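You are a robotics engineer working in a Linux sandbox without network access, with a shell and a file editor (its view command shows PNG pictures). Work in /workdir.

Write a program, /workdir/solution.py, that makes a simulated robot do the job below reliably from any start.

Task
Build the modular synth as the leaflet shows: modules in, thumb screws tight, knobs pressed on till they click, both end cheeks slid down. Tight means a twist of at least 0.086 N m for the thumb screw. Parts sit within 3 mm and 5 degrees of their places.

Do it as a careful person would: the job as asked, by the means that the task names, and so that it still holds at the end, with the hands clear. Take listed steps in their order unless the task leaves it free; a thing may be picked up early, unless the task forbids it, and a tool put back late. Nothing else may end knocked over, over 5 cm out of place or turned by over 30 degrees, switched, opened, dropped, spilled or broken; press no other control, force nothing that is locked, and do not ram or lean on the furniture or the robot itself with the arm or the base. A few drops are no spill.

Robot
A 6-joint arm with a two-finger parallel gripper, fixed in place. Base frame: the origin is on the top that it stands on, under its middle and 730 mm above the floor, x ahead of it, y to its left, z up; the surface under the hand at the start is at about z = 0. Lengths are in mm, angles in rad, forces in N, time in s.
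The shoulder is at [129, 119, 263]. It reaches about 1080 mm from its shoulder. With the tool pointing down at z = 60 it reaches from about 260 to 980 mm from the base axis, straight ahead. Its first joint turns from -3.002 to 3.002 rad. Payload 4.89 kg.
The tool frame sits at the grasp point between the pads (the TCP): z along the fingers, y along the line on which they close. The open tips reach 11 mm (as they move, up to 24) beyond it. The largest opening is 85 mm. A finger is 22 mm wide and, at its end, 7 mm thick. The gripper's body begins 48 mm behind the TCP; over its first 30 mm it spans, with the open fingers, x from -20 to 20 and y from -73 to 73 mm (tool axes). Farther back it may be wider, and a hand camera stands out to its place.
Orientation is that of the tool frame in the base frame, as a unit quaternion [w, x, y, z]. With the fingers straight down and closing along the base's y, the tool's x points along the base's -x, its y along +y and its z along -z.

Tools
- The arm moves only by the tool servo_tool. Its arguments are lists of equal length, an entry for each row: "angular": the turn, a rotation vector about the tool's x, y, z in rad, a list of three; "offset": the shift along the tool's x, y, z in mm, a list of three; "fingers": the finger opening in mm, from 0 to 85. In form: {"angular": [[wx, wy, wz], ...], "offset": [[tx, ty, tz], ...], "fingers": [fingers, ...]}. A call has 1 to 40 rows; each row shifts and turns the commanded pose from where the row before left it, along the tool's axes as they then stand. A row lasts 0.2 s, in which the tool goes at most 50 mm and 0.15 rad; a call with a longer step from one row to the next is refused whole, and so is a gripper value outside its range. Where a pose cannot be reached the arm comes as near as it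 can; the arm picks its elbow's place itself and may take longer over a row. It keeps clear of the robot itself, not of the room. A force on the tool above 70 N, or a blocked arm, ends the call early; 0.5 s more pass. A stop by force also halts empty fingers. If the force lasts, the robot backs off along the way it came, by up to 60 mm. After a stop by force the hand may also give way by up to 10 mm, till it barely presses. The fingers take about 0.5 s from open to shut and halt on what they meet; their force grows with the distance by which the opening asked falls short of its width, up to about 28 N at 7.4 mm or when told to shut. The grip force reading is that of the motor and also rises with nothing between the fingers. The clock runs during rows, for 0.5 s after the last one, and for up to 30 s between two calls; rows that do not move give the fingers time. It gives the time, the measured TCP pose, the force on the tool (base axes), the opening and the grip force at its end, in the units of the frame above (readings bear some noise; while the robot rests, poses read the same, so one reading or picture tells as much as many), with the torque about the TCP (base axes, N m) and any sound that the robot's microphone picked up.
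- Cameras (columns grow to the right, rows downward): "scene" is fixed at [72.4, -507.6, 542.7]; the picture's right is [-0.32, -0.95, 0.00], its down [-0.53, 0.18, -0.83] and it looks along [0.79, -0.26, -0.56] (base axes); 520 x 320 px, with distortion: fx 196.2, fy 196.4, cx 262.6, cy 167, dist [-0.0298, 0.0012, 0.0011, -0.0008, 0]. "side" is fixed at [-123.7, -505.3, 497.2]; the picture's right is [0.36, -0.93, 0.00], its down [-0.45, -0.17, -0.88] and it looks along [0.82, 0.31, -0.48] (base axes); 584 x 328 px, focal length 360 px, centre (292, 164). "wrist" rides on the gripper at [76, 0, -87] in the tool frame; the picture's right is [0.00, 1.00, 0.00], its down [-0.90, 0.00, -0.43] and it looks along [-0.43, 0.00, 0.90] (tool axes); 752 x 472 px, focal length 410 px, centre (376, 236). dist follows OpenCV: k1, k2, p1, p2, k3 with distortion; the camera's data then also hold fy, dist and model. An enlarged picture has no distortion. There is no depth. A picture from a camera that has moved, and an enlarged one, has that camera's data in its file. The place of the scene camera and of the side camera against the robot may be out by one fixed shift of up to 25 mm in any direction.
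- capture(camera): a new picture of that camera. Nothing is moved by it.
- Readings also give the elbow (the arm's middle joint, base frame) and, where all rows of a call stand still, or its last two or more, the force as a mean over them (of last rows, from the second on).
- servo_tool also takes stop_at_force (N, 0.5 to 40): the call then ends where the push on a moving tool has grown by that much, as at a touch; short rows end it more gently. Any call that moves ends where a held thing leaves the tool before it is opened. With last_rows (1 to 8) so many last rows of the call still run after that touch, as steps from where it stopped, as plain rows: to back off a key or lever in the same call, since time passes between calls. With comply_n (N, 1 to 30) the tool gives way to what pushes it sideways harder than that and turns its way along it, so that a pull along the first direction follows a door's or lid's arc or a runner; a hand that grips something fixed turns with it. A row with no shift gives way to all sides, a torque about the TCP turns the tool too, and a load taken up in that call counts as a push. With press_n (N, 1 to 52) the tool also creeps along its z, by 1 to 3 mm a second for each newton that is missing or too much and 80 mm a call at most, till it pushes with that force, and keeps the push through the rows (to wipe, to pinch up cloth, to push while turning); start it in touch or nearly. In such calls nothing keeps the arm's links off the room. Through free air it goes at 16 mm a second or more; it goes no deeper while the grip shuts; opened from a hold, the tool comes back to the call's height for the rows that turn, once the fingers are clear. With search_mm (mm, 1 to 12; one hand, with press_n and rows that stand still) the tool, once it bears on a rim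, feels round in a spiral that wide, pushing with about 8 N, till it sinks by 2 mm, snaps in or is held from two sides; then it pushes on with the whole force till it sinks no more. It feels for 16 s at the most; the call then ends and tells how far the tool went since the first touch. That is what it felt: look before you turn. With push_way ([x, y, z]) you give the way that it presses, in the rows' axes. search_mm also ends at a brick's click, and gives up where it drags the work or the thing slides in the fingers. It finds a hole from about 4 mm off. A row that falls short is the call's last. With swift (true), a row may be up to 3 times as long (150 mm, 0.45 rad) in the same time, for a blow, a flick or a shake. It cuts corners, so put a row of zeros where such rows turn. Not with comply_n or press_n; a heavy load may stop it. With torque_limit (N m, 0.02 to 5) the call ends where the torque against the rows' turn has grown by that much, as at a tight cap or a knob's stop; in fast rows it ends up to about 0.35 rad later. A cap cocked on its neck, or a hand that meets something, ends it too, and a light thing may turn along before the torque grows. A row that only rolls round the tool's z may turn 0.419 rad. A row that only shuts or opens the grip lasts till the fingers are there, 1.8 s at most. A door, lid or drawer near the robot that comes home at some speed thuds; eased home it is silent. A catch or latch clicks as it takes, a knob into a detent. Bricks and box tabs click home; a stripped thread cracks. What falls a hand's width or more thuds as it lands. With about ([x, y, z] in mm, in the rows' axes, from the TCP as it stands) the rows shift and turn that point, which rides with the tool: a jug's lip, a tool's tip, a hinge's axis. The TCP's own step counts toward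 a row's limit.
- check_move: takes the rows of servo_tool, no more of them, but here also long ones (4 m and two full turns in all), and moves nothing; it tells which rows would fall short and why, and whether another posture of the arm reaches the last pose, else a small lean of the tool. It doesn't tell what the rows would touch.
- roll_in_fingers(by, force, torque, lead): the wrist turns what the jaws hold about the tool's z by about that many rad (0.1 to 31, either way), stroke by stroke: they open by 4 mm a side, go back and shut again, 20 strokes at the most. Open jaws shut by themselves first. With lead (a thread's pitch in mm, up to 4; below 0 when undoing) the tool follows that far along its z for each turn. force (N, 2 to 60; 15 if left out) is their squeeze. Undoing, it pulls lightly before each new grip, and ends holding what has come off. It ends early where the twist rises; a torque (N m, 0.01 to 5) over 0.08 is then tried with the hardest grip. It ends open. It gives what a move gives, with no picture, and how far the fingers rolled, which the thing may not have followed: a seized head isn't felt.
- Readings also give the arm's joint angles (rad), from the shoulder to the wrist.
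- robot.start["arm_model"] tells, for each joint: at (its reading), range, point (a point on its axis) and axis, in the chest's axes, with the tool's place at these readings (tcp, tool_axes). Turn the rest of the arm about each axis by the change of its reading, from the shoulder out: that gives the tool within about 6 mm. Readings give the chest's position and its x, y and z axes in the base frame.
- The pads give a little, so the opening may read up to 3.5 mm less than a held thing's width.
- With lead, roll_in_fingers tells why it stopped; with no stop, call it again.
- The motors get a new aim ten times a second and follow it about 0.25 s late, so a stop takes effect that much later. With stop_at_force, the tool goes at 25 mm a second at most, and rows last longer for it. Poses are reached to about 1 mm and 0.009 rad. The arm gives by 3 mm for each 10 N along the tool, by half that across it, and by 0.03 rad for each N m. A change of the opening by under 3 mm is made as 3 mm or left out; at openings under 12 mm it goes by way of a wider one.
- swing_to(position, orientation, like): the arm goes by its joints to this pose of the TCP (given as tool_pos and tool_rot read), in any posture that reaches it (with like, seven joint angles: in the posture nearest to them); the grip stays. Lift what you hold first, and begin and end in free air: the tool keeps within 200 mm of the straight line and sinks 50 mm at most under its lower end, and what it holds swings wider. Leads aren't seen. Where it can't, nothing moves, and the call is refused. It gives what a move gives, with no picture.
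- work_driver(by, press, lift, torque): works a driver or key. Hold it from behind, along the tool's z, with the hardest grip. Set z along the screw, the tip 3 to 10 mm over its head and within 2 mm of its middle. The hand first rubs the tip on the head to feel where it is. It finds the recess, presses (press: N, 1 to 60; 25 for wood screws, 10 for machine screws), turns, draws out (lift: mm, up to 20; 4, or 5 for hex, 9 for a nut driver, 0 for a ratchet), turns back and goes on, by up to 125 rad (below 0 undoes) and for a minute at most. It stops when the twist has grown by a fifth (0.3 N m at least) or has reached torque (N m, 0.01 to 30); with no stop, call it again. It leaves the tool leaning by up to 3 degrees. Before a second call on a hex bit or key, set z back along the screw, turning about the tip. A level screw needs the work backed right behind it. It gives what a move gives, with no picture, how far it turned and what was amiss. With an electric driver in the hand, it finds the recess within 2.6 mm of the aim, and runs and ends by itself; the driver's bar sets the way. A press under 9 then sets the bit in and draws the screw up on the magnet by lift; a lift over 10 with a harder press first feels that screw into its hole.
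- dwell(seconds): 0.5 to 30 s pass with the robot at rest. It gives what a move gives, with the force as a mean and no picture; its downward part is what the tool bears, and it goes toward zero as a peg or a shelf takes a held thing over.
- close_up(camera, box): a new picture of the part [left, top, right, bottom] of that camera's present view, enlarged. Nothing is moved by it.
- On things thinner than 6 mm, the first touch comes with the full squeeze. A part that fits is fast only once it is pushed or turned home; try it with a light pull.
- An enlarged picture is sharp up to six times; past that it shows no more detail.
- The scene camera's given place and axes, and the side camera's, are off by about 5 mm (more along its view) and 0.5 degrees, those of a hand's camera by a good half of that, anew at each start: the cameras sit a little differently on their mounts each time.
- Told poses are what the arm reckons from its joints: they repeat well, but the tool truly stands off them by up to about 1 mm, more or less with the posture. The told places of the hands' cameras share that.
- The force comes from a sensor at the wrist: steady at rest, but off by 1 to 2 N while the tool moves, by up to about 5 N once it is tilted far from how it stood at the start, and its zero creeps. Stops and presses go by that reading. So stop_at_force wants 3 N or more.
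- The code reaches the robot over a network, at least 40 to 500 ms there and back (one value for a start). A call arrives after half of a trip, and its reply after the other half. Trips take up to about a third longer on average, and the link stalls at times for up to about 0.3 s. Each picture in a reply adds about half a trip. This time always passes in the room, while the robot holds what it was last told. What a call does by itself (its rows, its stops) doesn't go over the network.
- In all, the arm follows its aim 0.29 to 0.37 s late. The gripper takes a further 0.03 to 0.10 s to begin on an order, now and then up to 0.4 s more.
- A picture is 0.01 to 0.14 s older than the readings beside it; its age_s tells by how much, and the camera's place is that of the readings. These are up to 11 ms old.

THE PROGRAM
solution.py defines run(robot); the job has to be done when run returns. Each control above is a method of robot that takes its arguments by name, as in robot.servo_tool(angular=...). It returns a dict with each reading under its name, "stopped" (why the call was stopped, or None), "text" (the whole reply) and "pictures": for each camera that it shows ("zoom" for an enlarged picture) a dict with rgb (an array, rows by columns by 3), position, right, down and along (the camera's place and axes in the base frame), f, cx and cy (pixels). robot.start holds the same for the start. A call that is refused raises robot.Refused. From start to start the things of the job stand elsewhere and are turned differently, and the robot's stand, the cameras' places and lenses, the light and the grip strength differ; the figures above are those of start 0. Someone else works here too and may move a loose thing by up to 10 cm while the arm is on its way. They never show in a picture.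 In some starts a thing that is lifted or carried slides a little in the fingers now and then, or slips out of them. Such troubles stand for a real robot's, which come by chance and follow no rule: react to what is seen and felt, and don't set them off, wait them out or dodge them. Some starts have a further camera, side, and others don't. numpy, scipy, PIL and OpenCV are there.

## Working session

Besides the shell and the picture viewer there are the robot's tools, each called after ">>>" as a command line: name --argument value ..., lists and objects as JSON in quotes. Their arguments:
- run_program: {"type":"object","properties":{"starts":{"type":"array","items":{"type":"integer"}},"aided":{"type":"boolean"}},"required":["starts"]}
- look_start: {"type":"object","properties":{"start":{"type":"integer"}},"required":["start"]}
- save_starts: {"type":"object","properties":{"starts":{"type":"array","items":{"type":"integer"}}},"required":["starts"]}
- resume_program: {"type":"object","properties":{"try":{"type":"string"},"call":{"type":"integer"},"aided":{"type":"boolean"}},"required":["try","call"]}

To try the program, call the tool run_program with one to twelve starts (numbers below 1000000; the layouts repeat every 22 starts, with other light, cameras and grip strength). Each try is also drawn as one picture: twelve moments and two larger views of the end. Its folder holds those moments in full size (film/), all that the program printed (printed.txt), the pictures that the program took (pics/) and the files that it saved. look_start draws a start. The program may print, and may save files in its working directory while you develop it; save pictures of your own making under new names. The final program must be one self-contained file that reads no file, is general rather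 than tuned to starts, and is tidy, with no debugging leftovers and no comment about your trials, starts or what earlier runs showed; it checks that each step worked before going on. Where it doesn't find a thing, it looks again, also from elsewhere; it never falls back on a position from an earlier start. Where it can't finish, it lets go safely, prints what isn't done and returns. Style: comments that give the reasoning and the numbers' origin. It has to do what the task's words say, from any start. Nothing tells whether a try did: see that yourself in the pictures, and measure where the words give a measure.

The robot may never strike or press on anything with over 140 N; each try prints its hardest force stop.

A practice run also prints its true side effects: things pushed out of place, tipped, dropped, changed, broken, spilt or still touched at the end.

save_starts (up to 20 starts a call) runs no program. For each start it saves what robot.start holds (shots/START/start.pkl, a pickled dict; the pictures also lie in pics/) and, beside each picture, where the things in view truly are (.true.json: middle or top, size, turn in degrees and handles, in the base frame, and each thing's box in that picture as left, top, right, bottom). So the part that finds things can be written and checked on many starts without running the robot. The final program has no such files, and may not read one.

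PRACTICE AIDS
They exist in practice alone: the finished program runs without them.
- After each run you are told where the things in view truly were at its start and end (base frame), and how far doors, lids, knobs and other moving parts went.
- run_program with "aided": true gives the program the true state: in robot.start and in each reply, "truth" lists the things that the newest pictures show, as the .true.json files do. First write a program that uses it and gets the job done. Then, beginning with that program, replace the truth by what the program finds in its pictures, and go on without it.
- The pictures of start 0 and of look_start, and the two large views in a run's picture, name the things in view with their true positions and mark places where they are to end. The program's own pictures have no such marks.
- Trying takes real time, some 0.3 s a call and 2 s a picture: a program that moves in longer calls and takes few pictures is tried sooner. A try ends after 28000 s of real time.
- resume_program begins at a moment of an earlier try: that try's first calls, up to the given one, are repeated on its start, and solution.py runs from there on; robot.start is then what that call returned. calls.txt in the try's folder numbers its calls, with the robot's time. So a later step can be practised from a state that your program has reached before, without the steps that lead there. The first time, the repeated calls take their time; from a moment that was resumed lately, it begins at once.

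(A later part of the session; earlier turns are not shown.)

>>> run_program --starts '[107,129,85,93,94,95,96,97,98,99,100,101]' --aided true

```text
start 107: the program ran to its end; ended at 1674 s after 505 calls; force stops 0; side effects: none; picture: runs/032_start107/film.png
truly, at the start (base frame, mm): synth skiff middle [568.0, -306.0, 30.0], turned -178.0 degrees; oscillator module middle [389.0, -243.0, 24.0], turned 179.0 degrees; filter module middle [895.0, -229.0, 24.0], turned 49.0 degrees; envelope module middle [256.0, -184.0, 24.0], turned -167.0 degrees; amplifier module middle [773.0, -155.0, 24.0], turned -16.0 degrees; wooden end cheek middle [841.0, -502.0, 28.0], turned 3.0 degrees; wooden end cheek middle [289.0, -389.0, 28.0], turned -87.0 degrees; thumb screw middle [723.0, -263.0, 8.0], turned 75.0 degrees; thumb screw middle [779.0, -351.0, 8.0], turned 60.0 degrees; thumb screw middle [403.0, -434.0, 8.0], turned -63.0 degrees; thumb screw middle [372.0, -58.0, 8.0], turned 59.0 degrees; red knob middle [773.0, -429.0, 9.0], turned 89.0 degrees; red knob middle [285.0, -439.0, 9.0], turned -56.0 degrees; yellow knob middle [793.0, -572.0, 9.0], turned 7.0 degrees; yellow knob middle [393.0, -357.0, 9.0], turned -142.0 degrees; blue knob middle [626.0, -138.0, 9.0], turned 53.0 degrees
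truly, at the end (base frame, mm): synth skiff middle [568.0, -307.0, 30.0], turned -178.0 degrees; oscillator module middle [645.0, -304.0, 50.0], turned -178.0 degrees; filter module middle [594.0, -306.0, 50.0], turned -178.0 degrees; envelope module middle [543.0, -307.0, 50.0], turned -178.0 degrees; amplifier module middle [491.0, -310.0, 50.0], turned -179.0 degrees; wooden end cheek middle [683.0, -303.0, 35.0], turned 2.0 degrees; wooden end cheek middle [453.0, -310.0, 35.0], turned -178.0 degrees; thumb screw middle [493.0, -368.0, 56.0], turned 96.0 degrees; thumb screw middle [544.0, -366.0, 56.0], turned -87.0 degrees; thumb screw middle [595.0, -365.0, 56.0], turned -101.0 degrees; thumb screw middle [647.0, -363.0, 56.0], turned -169.0 degrees; red knob middle [646.0, -329.0, 66.0], turned 45.0 degrees; red knob middle [644.0, -279.0, 66.0], turned -83.0 degrees; yellow knob middle [593.0, -281.0, 66.0], turned -62.0 degrees; yellow knob middle [595.0, -331.0, 66.0], turned -124.0 degrees; blue knob middle [544.0, -332.0, 66.0], turned -7.0 degrees
The synth is built.
calls 505 pics 150 t 1674 real 2373 cpu 102 from 05:03

start 129: the program ran to its end; ended at 2582 s after 971 calls; force stops 0; side effects: none; picture: runs/032_start129/film.png
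truly, at the start (base frame, mm): synth skiff middle [568.0, -306.0, 30.0], turned -178.0 degrees; oscillator module middle [389.0, -243.0, 24.0], turned 179.0 degrees; filter module middle [895.0, -229.0, 24.0], turned 49.0 degrees; envelope module middle [256.0, -184.0, 24.0], turned -167.0 degrees; amplifier module middle [773.0, -155.0, 24.0], turned -16.0 degrees; wooden end cheek middle [841.0, -502.0, 28.0], turned 3.0 degrees; wooden end cheek middle [289.0, -389.0, 28.0], turned -87.0 degrees; thumb screw middle [723.0, -263.0, 8.0], turned 75.0 degrees; thumb screw middle [779.0, -351.0, 8.0], turned 60.0 degrees; thumb screw middle [403.0, -434.0, 8.0], turned -63.0 degrees; thumb screw middle [372.0, -58.0, 8.0], turned 59.0 degrees; red knob middle [773.0, -429.0, 9.0], turned 89.0 degrees; red knob middle [285.0, -439.0, 9.0], turned -56.0 degrees; yellow knob middle [793.0, -572.0, 9.0], turned 7.0 degrees; yellow knob middle [393.0, -357.0, 9.0], turned -142.0 degrees; blue knob middle [626.0, -138.0, 9.0], turned 53.0 degrees
truly, at the end (base frame, mm): synth skiff middle [567.0, -306.0, 30.0], turned -178.0 degrees; oscillator module middle [644.0, -304.0, 50.0], turned -178.0 degrees; filter module middle [593.0, -306.0, 50.0], turned -178.0 degrees; envelope module middle [541.0, -308.0, 50.0], turned -178.0 degrees; amplifier module middle [489.0, -310.0, 50.0], turned -178.0 degrees; wooden end cheek middle [682.0, -303.0, 35.0], turned 2.0 degrees; wooden end cheek middle [451.0, -310.0, 35.0], turned -178.0 degrees; thumb screw middle [543.0, -366.0, 56.0], turned 51.0 degrees; thumb screw middle [594.0, -364.0, 56.0], turned -99.0 degrees; thumb screw middle [492.0, -368.0, 56.0], turned 68.0 degrees; thumb screw middle [646.0, -363.0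, 56.0], turned 142.0 degrees; red knob middle [645.0, -329.0, 66.0], turned 46.0 degrees; red knob middle [643.0, -279.0, 66.0], turned -83.0 degrees; yellow knob middle [594.0, -331.0, 66.0], turned -61.0 degrees; yellow knob middle [592.0, -281.0, 66.0], turned -124.0 degrees; blue knob middle [540.0, -283.0, 66.0], turned 22.0 degrees
thumb screw of the oscillator: the thumb screw of the oscillator does not go in
thumb screw of the envelope: the thumb screw of the envelope does not go in
thumb screw of the amplifier: the thumb screw of the amplifier does not go in
front blue knob: the blue knob left the fingers
right cheek: the cheek left the fingers
The synth is built.
calls 971 pics 263 t 2582 real 3978 cpu 197 from 05:02

start 85: the program ran to its end; ended at 1968 s after 564 calls; force stops 0; side effects: none; picture: runs/032_start85/film.png
truly, at the start (base frame, mm): synth skiff middle [568.0, -306.0, 30.0], turned -178.0 degrees; oscillator module middle [389.0, -243.0, 24.0], turned 179.0 degrees; filter module middle [895.0, -229.0, 24.0], turned 49.0 degrees; envelope module middle [256.0, -184.0, 24.0], turned -167.0 degrees; amplifier module middle [773.0, -155.0, 24.0], turned -16.0 degrees; wooden end cheek middle [841.0, -502.0, 28.0], turned 3.0 degrees; wooden end cheek middle [289.0, -389.0, 28.0], turned -87.0 degrees; thumb screw middle [723.0, -263.0, 8.0], turned 75.0 degrees; thumb screw middle [779.0, -351.0, 8.0], turned 60.0 degrees; thumb screw middle [403.0, -434.0, 8.0], turned -63.0 degrees; thumb screw middle [372.0, -58.0, 8.0], turned 59.0 degrees; red knob middle [773.0, -429.0, 9.0], turned 89.0 degrees; red knob middle [285.0, -439.0, 9.0], turned -56.0 degrees; yellow knob middle [793.0, -572.0, 9.0], turned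 7.0 degrees; yellow knob middle [393.0, -357.0, 9.0], turned -142.0 degrees; blue knob middle [626.0, -138.0, 9.0], turned 53.0 degrees
truly, at the end (base frame, mm): synth skiff middle [567.0, -307.0, 30.0], turned -178.0 degrees; oscillator module middle [645.0, -304.0, 50.0], turned -178.0 degrees; filter module middle [593.0, -307.0, 50.0], turned -178.0 degrees; envelope module middle [542.0, -308.0, 50.0], turned -178.0 degrees; amplifier module middle [490.0, -310.0, 50.0], turned -178.0 degrees; wooden end cheek middle [683.0, -303.0, 35.0], turned 2.0 degrees; wooden end cheek middle [452.0, -311.0, 35.0], turned -178.0 degrees; thumb screw middle [492.0, -368.0, 56.0], turned 107.0 degrees; thumb screw middle [595.0, -365.0, 56.0], turned 82.0 degrees; thumb screw middle [543.0, -367.0, 56.0], turned -106.0 degrees; thumb screw middle [646.0, -363.0, 56.0], turned -171.0 degrees; red knob middle [645.0, -329.0, 66.0], turned 46.0 degrees; red knob middle [644.0, -279.0, 66.0], turned -83.0 degrees; yellow knob middle [592.0, -282.0, 66.0], turned -59.0 degrees; yellow knob middle [594.0, -332.0, 66.0], turned -124.0 degrees; blue knob middle [542.0, -333.0, 66.0], turned -9.0 degrees
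thumb screw of the oscillator: the screw left the fingers
thumb screw of the filter: the screw left the fingers
The synth is built.
calls 564 pics 173 t 1968 real 2826 cpu 146 from 05:02

start 93: the program ran to its end; ended at 1777 s after 529 calls; force stops 0; side effects: none; picture: runs/032_start93/film.png
truly, at the start (base frame, mm): synth skiff middle [636.0, -117.0, 30.0], turned 28.0 degrees; oscillator module middle [419.0, -180.0, 24.0], turned 170.0 degrees; filter module middle [970.0, -105.0, 24.0], turned -6.0 degrees; envelope module middle [327.0, -189.0, 24.0], turned -176.0 degrees; amplifier module middle [843.0, -193.0, 24.0], turned -178.0 degrees; wooden end cheek middle [891.0, -368.0, 28.0], turned 56.0 degrees; wooden end cheek middle [345.0, -393.0, 28.0], turned -87.0 degrees; thumb screw middle [783.0, -400.0, 8.0], turned 17.0 degrees; thumb screw middle [459.0, -332.0, 8.0], turned -49.0 degrees; thumb screw middle [503.0, -293.0, 8.0], turned 134.0 degrees; red knob middle [777.0, -302.0, 9.0], turned 24.0 degrees; red knob middle [222.0, -366.0, 9.0], turned 178.0 degrees; yellow knob middle [839.0, -289.0, 9.0], turned 123.0 degrees; yellow knob middle [258.0, -316.0, 9.0], turned 9.0 degrees; blue knob middle [886.0, -95.0, 9.0], turned -133.0 degrees; blue knob middle [347.0, -283.0, 9.0], turned -97.0 degrees
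truly, at the end (base frame, mm): synth skiff middle [633.0, -113.0, 30.0], turned 28.0 degrees; oscillator module middle [566.0, -149.0, 50.0], turned 28.0 degrees; filter module middle [612.0, -125.0, 50.0], turned 28.0 degrees; envelope module middle [657.0, -100.0, 50.0], turned 28.0 degrees; amplifier module middle [702.0, -77.0, 50.0], turned 28.0 degrees; wooden end cheek middle [532.0, -166.0, 35.0], turned -152.0 degrees; wooden end cheek middle [735.0, -58.0, 35.0], turned 29.0 degrees; thumb screw middle [583.0, -73.0, 56.0], turned 88.0 degrees; thumb screw middle [673.0, -24.0, 56.0], turned 107.0 degrees; thumb screw middle [538.0, -97.0, 56.0], turned 102.0 degrees; thumb screw middle [628.0, -48.0, 56.0], turned 126.0 degrees; red knob middle [554.0, -127.0, 66.0], turned -6.0 degrees; red knob middle [578.0, -171.0, 66.0], turned -34.0 degrees; yellow knob middle [600.0, -103.0, 66.0], turned 107.0 degrees; yellow knob middle [623.0, -147.0, 66.0], turned -24.0 degrees; blue knob middle [645.0, -78.0, 66.0], turned -179.0 degrees
The synth is built.
calls 529 pics 153 t 1777 real 2480 cpu 98 from 05:03

start 94: the program ran to its end; ended at 1808 s after 537 calls; force stops 0; side effects: none; picture: runs/032_start94/film.png
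truly, at the start (base frame, mm): synth skiff middle [540.0, -285.0, 30.0], turned -179.0 degrees; oscillator module middle [361.0, -251.0, 24.0], turned 169.0 degrees; filter module middle [933.0, -334.0, 24.0], turned 8.0 degrees; envelope module middle [260.0, -276.0, 24.0], turned 164.0 degrees; amplifier module middle [769.0, -280.0, 24.0], turned 100.0 degrees; wooden end cheek middle [802.0, -448.0, 28.0], turned -90.0 degrees; wooden end cheek middle [335.0, -438.0, 28.0], turned -90.0 degrees; thumb screw middle [804.0, -366.0, 8.0], turned -128.0 degrees; thumb screw middle [760.0, -410.0, 8.0], turned -98.0 degrees; thumb screw middle [357.0, -500.0, 8.0], turned -92.0 degrees; thumb screw middle [423.0, -548.0, 8.0], turned -102.0 degrees; red knob middle [790.0, -209.0, 9.0], turned -52.0 degrees; red knob middle [179.0, -438.0, 9.0], turned 140.0 degrees; yellow knob middle [787.0, -49.0, 9.0], turned -72.0 degrees; yellow knob middle [546.0, -139.0, 9.0], turned 124.0 degrees; blue knob middle [861.0, -368.0, 9.0], turned 133.0 degrees
truly, at the end (base frame, mm): synth skiff middle [540.0, -285.0, 30.0], turned -180.0 degrees; oscillator module middle [617.0, -284.0, 50.0], turned -180.0 degrees; filter module middle [566.0, -284.0, 50.0], turned -179.0 degrees; envelope module middle [515.0, -286.0, 50.0], turned -179.0 degrees; amplifier module middle [463.0, -286.0, 50.0], turned -179.0 degrees; wooden end cheek middle [655.0, -284.0, 35.0], turned 0.0 degrees; wooden end cheek middle [425.0, -287.0, 35.0], turned -180.0 degrees; thumb screw middle [617.0, -343.0, 56.0], turned -109.0 degrees; thumb screw middle [463.0, -345.0, 56.0], turned -139.0 degrees; thumb screw middle [515.0, -344.0, 56.0], turned -140.0 degrees; thumb screw middle [566.0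, -344.0, 56.0], turned -147.0 degrees; red knob middle [618.0, -309.0, 66.0], turned -116.0 degrees; red knob middle [617.0, -259.0, 66.0], turned 33.0 degrees; yellow knob middle [566.0, -309.0, 66.0], turned -150.0 degrees; yellow knob middle [566.0, -259.0, 66.0], turned 64.0 degrees; blue knob middle [515.0, -311.0, 66.0], turned 73.0 degrees
filter module: the fingers closed to 0 mm on the filter, not 12
The synth is built.
calls 537 pics 161 t 1808 real 2480 cpu 131 from 05:03

start 95: the program ran to its end; ended at 2169 s after 641 calls; force stops 0; side effects: none; picture: runs/032_start95/film.png
truly, at the start (base frame, mm): synth skiff middle [675.0, -262.0, 30.0], turned -180.0 degrees; oscillator module middle [455.0, -195.0, 24.0], turned 163.0 degrees; filter module middle [958.0, -147.0, 24.0], turned -172.0 degrees; envelope module middle [365.0, -27.0, 24.0], turned -154.0 degrees; amplifier module middle [791.0, -80.0, 24.0], turned 171.0 degrees; wooden end cheek middle [927.0, -370.0, 28.0], turned -82.0 degrees; wooden end cheek middle [464.0, -374.0, 28.0], turned 121.0 degrees; thumb screw middle [859.0, -291.0, 8.0], turned 27.0 degrees; thumb screw middle [922.0, -451.0, 8.0], turned 147.0 degrees; thumb screw middle [354.0, -250.0, 8.0], turned 12.0 degrees; thumb screw middle [578.0, -89.0, 8.0], turned -153.0 degrees; red knob middle [1010.0, -443.0, 9.0], turned 152.0 degrees; red knob middle [338.0, -186.0, 9.0], turned 102.0 degrees; yellow knob middle [827.0, -187.0, 9.0], turned -120.0 degrees; yellow knob middle [428.0, -301.0, 9.0], turned -104.0 degrees; blue knob middle [870.0, -164.0, 9.0], turned 128.0 degrees
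truly, at the end (base frame, mm): synth skiff middle [674.0, -262.0, 30.0], turned 180.0 degrees; oscillator module middle [752.0, -263.0, 50.0], turned 180.0 degrees; filter module middle [699.0, -262.0, 50.0], turned 180.0 degrees; envelope module middle [648.0, -262.0, 50.0], turned 180.0 degrees; amplifier module middle [597.0, -262.0, 50.0], turned 180.0 degrees; wooden end cheek middle [789.0, -263.0, 35.0], turned 0.0 degrees; wooden end cheek middle [558.0, -261.0, 35.0], turned 180.0 degrees; thumb screw middle [648.0, -321.0, 56.0], turned -122.0 degrees; thumb screw middle [750.0, -322.0, 56.0], turned -104.0 degrees; thumb screw middle [699.0, -322.0, 56.0], turned -156.0 degrees; thumb screw middle [596.0, -321.0, 56.0], turned 104.0 degrees; red knob middle [752.0, -238.0, 66.0], turned -69.0 degrees; red knob middle [751.0, -288.0, 66.0], turned 41.0 degrees; yellow knob middle [699.0, -287.0, 66.0], turned 165.0 degrees; yellow knob middle [700.0, -237.0, 66.0], turned -135.0 degrees; blue knob middle [648.0, -287.0, 66.0], turned 56.0 degrees
amplifier module: the amplifier left the fingers
thumb screw of the oscillator: the screw is no longer where it was
thumb screw of the filter: the screw left the fingers
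thumb screw of the amplifier: the screw left the fingers
The synth is built.
calls 641 pics 200 t 2168 real 2935 cpu 196 from 05:03

start 96: the program ran to its end; ended at 1609 s after 481 calls; force stops 0; side effects: none; picture: runs/032_start96/film.png
truly, at the start (base frame, mm): synth skiff middle [610.0, -283.0, 30.0], turned 180.0 degrees; oscillator module middle [416.0, -171.0, 24.0], turned 1.0 degrees; filter module middle [961.0, -211.0, 24.0], turned -3.0 degrees; envelope module middle [313.0, -246.0, 24.0], turned -161.0 degrees; amplifier module middle [580.0, -116.0, 24.0], turned 91.0 degrees; wooden end cheek middle [818.0, -445.0, 28.0], turned -89.0 degrees; wooden end cheek middle [354.0, -401.0, 28.0], turned -117.0 degrees; thumb screw middle [808.0, -331.0, 8.0], turned 19.0 degrees; thumb screw middle [831.0, -134.0, 8.0], turned 0.0 degrees; thumb screw middle [493.0, -174.0, 8.0], turned 90.0 degrees; thumb screw middle [441.0, -334.0, 8.0], turned 86.0 degrees; red knob middle [404.0, -305.0, 9.0], turned 108.0 degrees; yellow knob middle [770.0, -397.0, 9.0], turned -165.0 degrees; yellow knob middle [251.0, -462.0, 9.0], turned 170.0 degrees; blue knob middle [904.0, -305.0, 9.0], turned -44.0 degrees; blue knob middle [464.0, -457.0, 9.0], turned 117.0 degrees
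truly, at the end (base frame, mm): synth skiff middle [610.0, -284.0, 30.0], turned 179.0 degrees; oscillator module middle [687.0, -285.0, 50.0], turned 180.0 degrees; filter module middle [636.0, -284.0, 50.0], turned 179.0 degrees; envelope module middle [584.0, -284.0, 50.0], turned 179.0 degrees; amplifier module middle [533.0, -283.0, 50.0], turned 179.0 degrees; wooden end cheek middle [725.0, -285.0, 35.0], turned -1.0 degrees; wooden end cheek middle [494.0, -283.0, 35.0], turned 179.0 degrees; thumb screw middle [583.0, -342.0, 56.0], turned -92.0 degrees; thumb screw middle [532.0, -342.0, 56.0], turned -177.0 degrees; thumb screw middle [635.0, -343.0, 56.0], turned -117.0 degrees; thumb screw middle [686.0, -344.0, 56.0], turned -102.0 degrees; red knob middle [687.0, -260.0, 66.0], turned 28.0 degrees; red knob middle [687.0, -310.0, 66.0], turned 78.0 degrees; yellow knob middle [636.0, -259.0, 66.0], turned 165.0 degrees; yellow knob middle [635.0, -309.0, 66.0], turned 97.0 degrees; blue knob middle [584.0, -309.0, 66.0], turned -104.0 degrees
The synth is built.
calls 481 pics 145 t 1609 real 2375 cpu 95 from 05:02

start 97: the program ran to its end; ended at 2263 s after 793 calls; force stops 0; side effects: none; picture: runs/032_start97/film.png
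truly, at the start (base frame, mm): synth skiff middle [586.0, -146.0, 30.0], turned -102.0 degrees; oscillator module middle [354.0, -139.0, 24.0], turned -154.0 degrees; filter module middle [852.0, -159.0, 24.0], turned -7.0 degrees; envelope module middle [238.0, -182.0, 24.0], turned 2.0 degrees; amplifier module middle [776.0, -215.0, 24.0], turned -180.0 degrees; wooden end cheek middle [830.0, -324.0, 28.0], turned -82.0 degrees; wooden end cheek middle [359.0, -356.0, 28.0], turned -95.0 degrees; thumb screw middle [705.0, -255.0, 8.0], turned 94.0 degrees; thumb screw middle [565.0, -311.0, 8.0], turned 42.0 degrees; thumb screw middle [535.0, -368.0, 20.0], turned 0.0 degrees; thumb screw middle [315.0, -239.0, 8.0], turned -107.0 degrees; red knob middle [296.0, -292.0, 9.0], turned -61.0 degrees; yellow knob middle [886.0, -385.0, 9.0], turned -126.0 degrees; yellow knob middle [242.0, -448.0, 9.0], turned -127.0 degrees; blue knob middle [930.0, -240.0, 9.0], turned -42.0 degrees; blue knob middle [462.0, -301.0, 9.0], turned 32.0 degrees
truly, at the end (base frame, mm): synth skiff middle [586.0, -146.0, 30.0], turned -101.0 degrees; oscillator module middle [601.0, -69.0, 50.0], turned -101.0 degrees; filter module middle [592.0, -120.0, 50.0], turned -101.0 degrees; envelope module middle [582.0, -170.0, 50.0], turned -101.0 degrees; amplifier module middle [572.0, -221.0, 50.0], turned -101.0 degrees; wooden end cheek middle [608.0, -32.0, 35.0], turned 79.0 degrees; wooden end cheek middle [564.0, -258.0, 35.0], turned -101.0 degrees; thumb screw middle [649.0, -132.0, 56.0], turned 127.0 degrees; thumb screw middle [639.0, -182.0, 56.0], turned -61.0 degrees; thumb screw middle [659.0, -81.0, 56.0], turned 0.0 degrees; thumb screw middle [629.0,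 -233.0, 56.0], turned -4.0 degrees; red knob middle [626.0, -74.0, 66.0], turned -163.0 degrees; red knob middle [576.0, -64.0, 66.0], turned -14.0 degrees; yellow knob middle [567.0, -115.0, 66.0], turned -110.0 degrees; yellow knob middle [616.0, -125.0, 66.0], turned 88.0 degrees; blue knob middle [606.0, -175.0, 66.0], turned -20.0 degrees
right cheek: the cheek left the fingers
right cheek: the cheek is no longer where it was
right cheek: the cheek is no longer where it was
right cheek: no cheek was found that the hand can get at
right cheek: the cheek is no longer where it was
right cheek: the cheek is no longer where it was
right cheek: the cheek is no longer where it was
right cheek: the cheek is no longer where it was
right cheek: no cheek was found that the hand can get at
The synth is built.
calls 793 pics 272 t 2263 real 3261 cpu 244 from 05:02

start 98: the program ran to its end; ended at 1991 s after 590 calls; force stops 0; side effects: none; picture: runs/032_start98/film.png
truly, at the start (base frame, mm): synth skiff middle [710.0, -233.0, 30.0], turned 180.0 degrees; oscillator module middle [546.0, -50.0, 24.0], turned 8.0 degrees; filter module middle [1042.0, -115.0, 24.0], turned -72.0 degrees; envelope module middle [451.0, -143.0, 24.0], turned -179.0 degrees; amplifier module middle [1040.0, -260.0, 24.0], turned -69.0 degrees; wooden end cheek middle [910.0, -244.0, 28.0], turned 19.0 degrees; wooden end cheek middle [544.0, -349.0, 28.0], turned -93.0 degrees; thumb screw middle [759.0, -119.0, 8.0], turned -93.0 degrees; thumb screw middle [754.0, -382.0, 20.0], turned 0.0 degrees; thumb screw middle [543.0, -398.0, 8.0], turned -180.0 degrees; thumb screw middle [444.0, -388.0, 8.0], turned 76.0 degrees; red knob middle [828.0, -17.0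, 9.0], turned 96.0 degrees; red knob middle [457.0, -475.0, 9.0], turned -19.0 degrees; yellow knob middle [1015.0, -374.0, 9.0], turned -112.0 degrees; yellow knob middle [523.0, -162.0, 9.0], turned -26.0 degrees; blue knob middle [893.0, -9.0, 9.0], turned 52.0 degrees
truly, at the end (base frame, mm): synth skiff middle [710.0, -233.0, 30.0], turned 180.0 degrees; oscillator module middle [788.0, -234.0, 50.0], turned 179.0 degrees; filter module middle [736.0, -233.0, 50.0], turned 180.0 degrees; envelope module middle [685.0, -232.0, 50.0], turned 180.0 degrees; amplifier module middle [633.0, -232.0, 50.0], turned 180.0 degrees; wooden end cheek middle [826.0, -234.0, 35.0], turned -1.0 degrees; wooden end cheek middle [595.0, -232.0, 35.0], turned 180.0 degrees; thumb screw middle [684.0, -292.0, 56.0], turned -130.0 degrees; thumb screw middle [787.0, -293.0, 56.0], turned -8.0 degrees; thumb screw middle [633.0, -291.0, 56.0], turned -106.0 degrees; thumb screw middle [735.0, -292.0, 56.0], turned -34.0 degrees; red knob middle [788.0, -209.0, 66.0], turned 23.0 degrees; red knob middle [787.0, -259.0, 66.0], turned -51.0 degrees; yellow knob middle [736.0, -258.0, 66.0], turned 171.0 degrees; yellow knob middle [737.0, -208.0, 66.0], turned -85.0 degrees; blue knob middle [685.0, -207.0, 66.0], turned -25.0 degrees
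envelope module: the envelope left the fingers
thumb screw of the filter: the screw left the fingers
thumb screw of the filter: the screw left the fingers
thumb screw of the amplifier: the screw left the fingers
The synth is built.
calls 590 pics 190 t 1991 real 2761 cpu 195 from 05:03

start 99: the program ran to its end; ended at 1799 s after 499 calls; force stops 0; side effects: none; picture: runs/032_start99/film.png
truly, at the start (base frame, mm): synth skiff middle [619.0, -252.0, 30.0], turned 178.0 degrees; oscillator module middle [401.0, -143.0, 24.0], turned -10.0 degrees; filter module middle [914.0, -229.0, 24.0], turned 3.0 degrees; envelope module middle [307.0, -204.0, 24.0], turned -179.0 degrees; amplifier module middle [828.0, -242.0, 24.0], turned 2.0 degrees; wooden end cheek middle [869.0, -378.0, 28.0], turned -136.0 degrees; wooden end cheek middle [333.0, -411.0, 28.0], turned 0.0 degrees; thumb screw middle [1008.0, -326.0, 8.0], turned 54.0 degrees; thumb screw middle [767.0, -409.0, 8.0], turned -2.0 degrees; thumb screw middle [391.0, -310.0, 8.0], turned 80.0 degrees; thumb screw middle [504.0, -57.0, 8.0], turned -177.0 degrees; red knob middle [805.0, -124.0, 9.0], turned 175.0 degrees; red knob middle [231.0, -400.0, 9.0], turned 123.0 degrees; yellow knob middle [655.0, -134.0, 9.0], turned 77.0 degrees; yellow knob middle [398.0, -375.0, 9.0], turned 14.0 degrees; blue knob middle [920.0, -475.0, 9.0], turned 144.0 degrees
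truly, at the end (base frame, mm): synth skiff middle [618.0, -253.0, 30.0], turned 177.0 degrees; oscillator module middle [695.0, -258.0, 50.0], turned 177.0 degrees; filter module middle [644.0, -255.0, 50.0], turned 177.0 degrees; envelope module middle [593.0, -252.0, 50.0], turned 177.0 degrees; amplifier module middle [541.0, -249.0, 50.0], turned 177.0 degrees; wooden end cheek middle [734.0, -260.0, 35.0], turned -3.0 degrees; wooden end cheek middle [503.0, -246.0, 35.0], turned 177.0 degrees; thumb screw middle [538.0, -308.0, 56.0], turned -86.0 degrees; thumb screw middle [589.0, -311.0, 56.0], turned -87.0 degrees; thumb screw middle [692.0, -316.0, 56.0], turned -109.0 degrees; thumb screw middle [641.0, -313.0, 56.0], turned -134.0 degrees; red knob middle [694.0, -283.0, 66.0], turned 98.0 degrees; red knob middle [697.0, -233.0, 66.0], turned 61.0 degrees; yellow knob middle [646.0, -230.0, 66.0], turned 45.0 degrees; yellow knob middle [643.0, -280.0, 66.0], turned -50.0 degrees; blue knob middle [592.0, -277.0, 66.0], turned 111.0 degrees
thumb screw of the filter: the fingers closed to 0 mm on the screw, not 24
The synth is built.
calls 499 pics 155 t 1799 real 2515 cpu 111 from 05:03

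start 100: the program ran to its end; ended at 1676 s after 489 calls; force stops 0; side effects: none; picture: runs/032_start100/film.png
truly, at the start (base frame, mm): synth skiff middle [569.0, -246.0, 30.0], turned -177.0 degrees; oscillator module middle [424.0, -37.0, 24.0], turned -48.0 degrees; filter module middle [903.0, -78.0, 24.0], turned 121.0 degrees; envelope module middle [253.0, -216.0, 24.0], turned 176.0 degrees; amplifier module middle [795.0, -273.0, 24.0], turned -170.0 degrees; wooden end cheek middle [875.0, -377.0, 28.0], turned -84.0 degrees; wooden end cheek middle [328.0, -349.0, 28.0], turned -53.0 degrees; thumb screw middle [784.0, -168.0, 8.0], turned -34.0 degrees; thumb screw middle [722.0, -378.0, 8.0], turned -168.0 degrees; thumb screw middle [567.0, -122.0, 8.0], turned 126.0 degrees; thumb screw middle [397.0, -268.0, 8.0], turned 92.0 degrees; red knob middle [899.0, -218.0, 9.0], turned 60.0 degrees; red knob middle [201.0, -398.0, 9.0], turned -124.0 degrees; yellow knob middle [904.0, -313.0, 9.0], turned 120.0 degrees; yellow knob middle [433.0, -373.0, 9.0], turned -1.0 degrees; blue knob middle [903.0, -453.0, 9.0], turned 61.0 degrees
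truly, at the end (base frame, mm): synth skiff middle [568.0, -246.0, 30.0], turned -178.0 degrees; oscillator module middle [646.0, -243.0, 50.0], turned -178.0 degrees; filter module middle [595.0, -245.0, 50.0], turned -178.0 degrees; envelope module middle [542.0, -246.0, 50.0], turned -178.0 degrees; amplifier module middle [491.0, -247.0, 50.0], turned -178.0 degrees; wooden end cheek middle [684.0, -242.0, 35.0], turned 2.0 degrees; wooden end cheek middle [453.0, -249.0, 35.0], turned -178.0 degrees; thumb screw middle [545.0, -305.0, 56.0], turned -120.0 degrees; thumb screw middle [647.0, -302.0, 56.0], turned -114.0 degrees; thumb screw middle [493.0, -307.0, 56.0], turned -110.0 degrees; thumb screw middle [596.0, -304.0, 56.0], turned -132.0 degrees; red knob middle [647.0, -268.0, 66.0], turned 3.0 degrees; red knob middle [645.0, -218.0, 66.0], turned 150.0 degrees; yellow knob middle [595.0, -270.0, 66.0], turned 93.0 degrees; yellow knob middle [594.0, -220.0, 66.0], turned -75.0 degrees; blue knob middle [543.0, -271.0, 66.0], turned 18.0 degrees
The synth is built.
calls 489 pics 146 t 1676 real 2356 cpu 91 from 05:03

start 101: the program ran to its end; ended at 2105 s after 623 calls; force stops 0; side effects: none; picture: runs/032_start101/film.png
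truly, at the start (base frame, mm): synth skiff middle [677.0, -169.0, 30.0], turned 89.0 degrees; oscillator module middle [472.0, -282.0, 24.0], turned -177.0 degrees; filter module middle [989.0, -110.0, 24.0], turned -30.0 degrees; envelope module middle [314.0, -391.0, 24.0], turned -7.0 degrees; amplifier module middle [821.0, -117.0, 24.0], turned 148.0 degrees; wooden end cheek middle [938.0, -420.0, 28.0], turned -30.0 degrees; wooden end cheek middle [443.0, -379.0, 28.0], turned -95.0 degrees; thumb screw middle [853.0, -376.0, 8.0], turned -144.0 degrees; thumb screw middle [701.0, -421.0, 8.0], turned -12.0 degrees; thumb screw middle [567.0, -224.0, 8.0], turned -125.0 degrees; thumb screw middle [434.0, -181.0, 8.0], turned 178.0 degrees; red knob middle [1040.0, -252.0, 9.0], turned 71.0 degrees; red knob middle [537.0, -266.0, 9.0], turned 14.0 degrees; yellow knob middle [897.0, -255.0, 9.0], turned 13.0 degrees; yellow knob middle [531.0, -139.0, 9.0], turned 125.0 degrees; blue knob middle [789.0, -307.0, 9.0], turned -42.0 degrees
truly, at the end (base frame, mm): synth skiff middle [673.0, -168.0, 30.0], turned 88.0 degrees; oscillator module middle [671.0, -245.0, 50.0], turned 88.0 degrees; filter module middle [673.0, -194.0, 50.0], turned 88.0 degrees; envelope module middle [675.0, -141.0, 50.0], turned 88.0 degrees; amplifier module middle [675.0, -91.0, 50.0], turned 88.0 degrees; wooden end cheek middle [670.0, -283.0, 35.0], turned -92.0 degrees; wooden end cheek middle [677.0, -52.0, 35.0], turned 88.0 degrees; thumb screw middle [616.0, -89.0, 56.0], turned 83.0 degrees; thumb screw middle [615.0, -140.0, 56.0], turned -159.0 degrees; thumb screw middle [612.0, -243.0, 56.0], turned 159.0 degrees; thumb screw middle [613.0, -191.0, 56.0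], turned 142.0 degrees; red knob middle [696.0, -245.0, 66.0], turned 81.0 degrees; red knob middle [646.0, -244.0, 66.0], turned 60.0 degrees; yellow knob middle [648.0, -193.0, 66.0], turned 40.0 degrees; yellow knob middle [698.0, -195.0, 66.0], turned 167.0 degrees; blue knob middle [650.0, -141.0, 66.0], turned -13.0 degrees
filter module: the filter left the fingers
front yellow knob: no yellow knob was found that the hand can get at
left cheek: the cheek left the fingers
left cheek: the cheek left the fingers
left cheek: the cheek left the fingers
The synth is built.
calls 623 pics 207 t 2105 real 2833 cpu 169 from 05:03
```

```bash
cd /workdir; n=$(grep -m1 'cheek left' runs/032_start97/log.txt | awk '{print $1}'); echo $n; awk -v a=$((n-14)) '$1>=a' runs/032_start97/log.txt | grep -v '~servo\|withdraw\|in survey\| survey$\| lens ' | sed -e 's/  */ /g' | cut -c1-200 | head -110
```

```text
513
 499 p143 1623 measure_held .
 499 p143 1623 fit_held 0.87 moved 0.2 0.1deg
 499 p143 1623 held [ 7.7 -0.4 65.7] [-0.001, 0.003, -1.0] <cheek [608.5 -32.7 45.1] yaw 78.8> TRUE [608.0, -32.0, 46.0] yaw 79.0 tilt 0
 499 p143 1623 -> True height 9.8
 499 p143 1623 let_go
 501 p143 1627 finish left cheek 8
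 501 p143 1627 measure_seated left cheek
 503 p144 1629 support 0.91 in measure_seated
 503 p144 1629 support 0.91 in measure_seated
 503 p144 1629 merit 0.82 in measure_seated
 503 p144 1629 -> -0.05 TRUE [608.0, -32.0, 35.0] yaw 79.0 tilt 0
 503 p144 1629 build right cheek
 503 p144 1629 fetch right cheek
 503 p144 1629 inspect <cheek [ 358.4 -355.9 28. ] yaw 84.9>
 507 p146 1639 either_end 0.75 <cheek [ 358.2 -354.9 28. ] yaw -95.0> stage 0
 507 p146 1639 -> True <cheek [ 358.2 -354.9 28. ] yaw -95.0> TRUE [359.0, -356.0, 28.0] yaw -95.0 tilt 0
 507 p146 1639 take <cheek [ 358.2 -354.9 28. ] yaw -95.0> grasp(tilt 0 w16 o32 askew False)
 509 p147 1644 merit 0.56 in take
 512 p147 1652 insert right cheek
 513 p147 1654 !!! Lost the cheek left the fingers
 516 p148 1659 ODD wooden end cheek [412.0, -313.0, 8.0] -134.0 90
 534 p157 1681 loose cheek[412, -314]s2
 534 p157 1681 fetch right cheek
 534 p157 1681 inspect <cheek [ 412. -313.6 8. ] yaw 101.8 z[0.2, -0.98, 0.0]>
 538 p159 1699 either_end 0.71 <cheek [ 411.8 -313.5 8. ] yaw 101.8 z[-0.2, 0.98, -0.0]> stage 2
 538 p159 1699 -> True <cheek [ 411.8 -313.5 8. ] yaw 101.8 z[-0.2, 0.98, -0.0]> TRUE [412.0, -313.0, 8.0] yaw -134.0 tilt 90
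 538 p159 1699 bring_nearer <cheek [ 411.8 -313.5 8. ] yaw 101.8 z[-0.2, 0.98, -0.0]>
 538 p159 1699 take <cheek [ 411.8 -313.5 8. ] yaw 101.8 z[-0.2, 0.98, -0.0]> grasp(tilt 35 w55.200000000000045 o71.20000000000005 askew False)
 540 p160 1706 merit 0.16 in take
 540 p160 1706 !!! Lost the cheek is no longer where it was
 559 p169 1734 loose cheek[412, -314]s2
 559 p169 1734 fetch right cheek
 559 p169 1734 inspect <cheek [ 411.9 -313.5 8. ] yaw 101.7 z[0.2, -0.98, 0.0]>
 563 p171 1755 either_end 0.82 <cheek [ 412.2 -312.8 8. ] yaw 101.8 z[-0.21, 0.98, -0.0]> stage 2
 563 p171 1755 -> True <cheek [ 412.2 -312.8 8. ] yaw 101.8 z[-0.21, 0.98, -0.0]> TRUE [412.0, -313.0, 8.0] yaw -134.0 tilt 90
 563 p171 1755 bring_nearer <cheek [ 412.2 -312.8 8. ] yaw 101.8 z[-0.21, 0.98, -0.0]>
 563 p171 1755 take <cheek [ 412.2 -312.8 8. ] yaw 101.8 z[-0.21, 0.98, -0.0]> grasp(tilt 45 w55.19999999999999 o71.19999999999999 askew True)
 565 p172 1763 merit 0.13 in take
 565 p172 1763 !!! Lost the cheek is no longer where it was
 586 p182 1792 loose cheek[412, -314]s2
 586 p182 1792 fetch right cheek
 586 p182 1792 inspect <cheek [ 412. -313.5 8. ] yaw 101.7 z[0.2, -0.98, 0.0]>
 590 p184 1810 either_end 0.35 <cheek [ 411.3 -313.2 8. ] yaw 101.6 z[-0.2, 0.98, -0.0]> stage 2
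 590 p184 1810 -> False <clutter [ 412. -313.5 8. ] yaw 101.7 z[0.2, -0.98, 0.0]> 
 590 p184 1810 !!! Lost no cheek was found that the hand can get at
 611 p194 1841 loose cheek[412, -314]s2
 611 p194 1841 fetch right cheek
 611 p194 1841 inspect <cheek [ 412.1 -313.6 8. ] yaw 101.8 z[0.2, -0.98, 0.0]>
 615 p196 1859 either_end 0.77 <cheek [ 411.7 -313.5 8. ] yaw 101.8 z[-0.2, 0.98, -0.0]> stage 2
 615 p196 1859 -> True <cheek [ 411.7 -313.5 8. ] yaw 101.8 z[-0.2, 0.98, -0.0]> TRUE [412.0, -313.0, 8.0] yaw -134.0 tilt 90
 615 p196 1859 bring_nearer <cheek [ 411.7 -313.5 8. ] yaw 101.8 z[-0.2, 0.98, -0.0]>
 615 p196 1859 take <cheek [ 411.7 -313.5 8. ] yaw 101.8 z[-0.2, 0.98, -0.0]> grasp(tilt 45 w55.200000000000045 o71.20000000000005 askew True)
 617 p197 1867 merit 0.13 in take
 617 p197 1867 !!! Lost the cheek is no longer where it was
 638 p207 1896 loose cheek[412, -314]s2
 638 p207 1896 fetch right cheek
 638 p207 1896 inspect <cheek [ 411.9 -313.7 8. ] yaw 101.8 z[0.2, -0.98, 0.0]>
 642 p209 1917 either_end 0.81 <cheek [ 412.1 -312.7 8. ] yaw 101.7 z[0.2, -0.98, 0.0]> stage 2
 642 p209 1917 -> True <cheek [ 412.1 -312.7 8. ] yaw 101.7 z[0.2, -0.98, 0.0]> TRUE [412.0, -313.0, 8.0] yaw -134.0 tilt 90
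 642 p209 1917 bring_nearer <cheek [ 412.1 -312.7 8. ] yaw 101.7 z[0.2, -0.98, 0.0]>
 642 p209 1917 take <cheek [ 412.1 -312.7 8. ] yaw 101.7 z[0.2, -0.98, 0.0]> grasp(tilt 35 w55.200000000000045 o71.20000000000005 askew False)
 644 p210 1927 merit 0.16 in take
 644 p210 1927 !!! Lost the cheek is no longer where it was
 663 p219 1956 loose cheek[412, -314]s2
 663 p219 1956 fetch right cheek
 663 p219 1956 inspect <cheek [ 412. -313.6 8. ] yaw 101.7 z[0.2, -0.98, 0.0]>
 667 p221 1973 either_end 0.71 <cheek [ 411.7 -313.9 8. ] yaw 101.8 z[-0.21, 0.98, -0.0]> stage 2
 667 p221 1973 -> True <cheek [ 411.7 -313.9 8. ] yaw 101.8 z[-0.21, 0.98, -0.0]> TRUE [412.0, -313.0, 8.0] yaw -134.0 tilt 90
 667 p221 1973 bring_nearer <cheek [ 411.7 -313.9 8. ] yaw 101.8 z[-0.21, 0.98, -0.0]>
 667 p221 1973 take <cheek [ 411.7 -313.9 8. ] yaw 101.8 z[-0.21, 0.98, -0.0]> grasp(tilt 45 w55.19999999999999 o71.19999999999999 askew True)
 669 p222 1981 merit 0.12 in take
 669 p222 1981 !!! Lost the cheek is no longer where it was
 690 p232 2010 loose cheek[412, -313]s2
 690 p232 2010 fetch right cheek
 690 p232 2010 inspect <cheek [ 412.2 -313.4 8. ] yaw 101.7 z[0.2, -0.98, 0.0]>
 694 p234 2029 either_end 0.82 <cheek [ 412.4 -312.9 8. ] yaw 101.8 z[-0.2, 0.98, -0.0]> stage 2
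 694 p234 2029 -> True <cheek [ 412.4 -312.9 8. ] yaw 101.8 z[-0.2, 0.98, -0.0]> TRUE [412.0, -313.0, 8.0] yaw -134.0 tilt 90
 694 p234 2029 bring_nearer <cheek [ 412.4 -312.9 8. ] yaw 101.8 z[-0.2, 0.98, -0.0]>
 694 p234 2029 take <cheek [ 412.4 -312.9 8. ] yaw 101.8 z[-0.2, 0.98, -0.0]> grasp(tilt 45 w55.200000000000045 o71.20000000000005 askew True)
 696 p235 2036 merit 0.12 in take
 696 p235 2036 !!! Lost the cheek is no longer where it was
 717 p245 2065 loose cheek[412, -313]s2
 717 p245 2065 fetch right cheek
 717 p245 2065 inspect <cheek [ 412.1 -313.5 8. ] yaw 101.8 z[0.21, -0.98, 0.0]>
 721 p247 2084 either_end 0.15 <cheek [ 410.8 -313.3 8. ] yaw 102.0 z[0.21, -0.98, 0.0]> stage 2
 721 p247 2084 -> False <clutter [ 412.1 -313.5 8. ] yaw 101.8 z[0.21, -0.98, 0.0]> 
 721 p247 2084 !!! Lost no cheek was found that the hand can get at
 742 p257 2115 loose cheek[412, -314]s2
 742 p257 2115 fetch right cheek
 742 p257 2115 inspect <cheek [ 412. -313.6 8. ] yaw 101.8 z[0.2, -0.98, 0.0]>
 746 p259 2135 either_end 0.81 <cheek [ 411.9 -313.2 8. ] yaw 101.8 z[-0.2, 0.98, -0.0]> stage 2
 746 p259 2135 -> True <cheek [ 411.9 -313.2 8. ] yaw 101.8 z[-0.2, 0.98, -0.0]> TRUE [412.0, -313.0, 8.0] yaw -134.0 tilt 90
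 746 p259 2135 bring_nearer <cheek [ 411.9 -313.2 8. ] yaw 101.8 z[-0.2, 0.98, -0.0]>
 746 p259 2135 take <cheek [ 411.9 -313.2 8. ] yaw 101.8 z[-0.2, 0.98, -0.0]> grasp(tilt 35 w55.200000000000045 o71.20000000000005 askew False)
 748 p260 2142 merit 0.17 in take
 751 p260 2150 put_down .
 753 p260 2160 let_go
 755 p260 2163 inspect <cheek [ 800. -160. 68.8] yaw -146.3 z[-0.55, 0.83, 0.0]>
 757 p261 2168 ODD wooden end cheek [801.0, -160.0, 69.0] -146.0 90
 759 p262 2172 either_end 0.79 <cheek [ 801.7 -160.2 68.8] yaw -146.4 z[-0.55, 0.83, 0.0]> stage 1
 759 p262 2172 -> True <cheek [ 801.7 -160.2 68.8] yaw -146.4 z[-0.55, 0.83, 0.0]> TRUE [801.0, -160.0, 69.0] yaw -146.0 tilt 90
 759 p262 2172 bring_nearer <cheek [ 801.7 -160.2 68.8] yaw -146.4 z[-0.55, 0.83, 0.0]>
 759 p262 2172 take <cheek [ 801.7 -160.2 68.8] yaw -146.4 z[-0.55, 0.83, 0.0]> grasp(tilt 35 w16 o32 askew False)
 761 p263 2182 merit 0.57 in take
 764 p263 2191 put_down .
 766 p263 2200 let_go
 768 p263 2204 inspect <cheek [ 800. -160. 27.6] yaw 168.7>
 772 p265 2214 either_end 0.68 <cheek [ 801.3 -160.1 27.6] yaw 168.7> stage 0
 772 p265 2214 -> True <cheek [ 801.3 -160.1 27.6] yaw 168.7> TRUE [801.0, -159.0, 28.0] yaw 169.0 tilt 0
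 772 p265 2214 take <cheek [ 801.3 -160.1 27.6] yaw 168.7> grasp(tilt 0 w16 o32 askew False)
```

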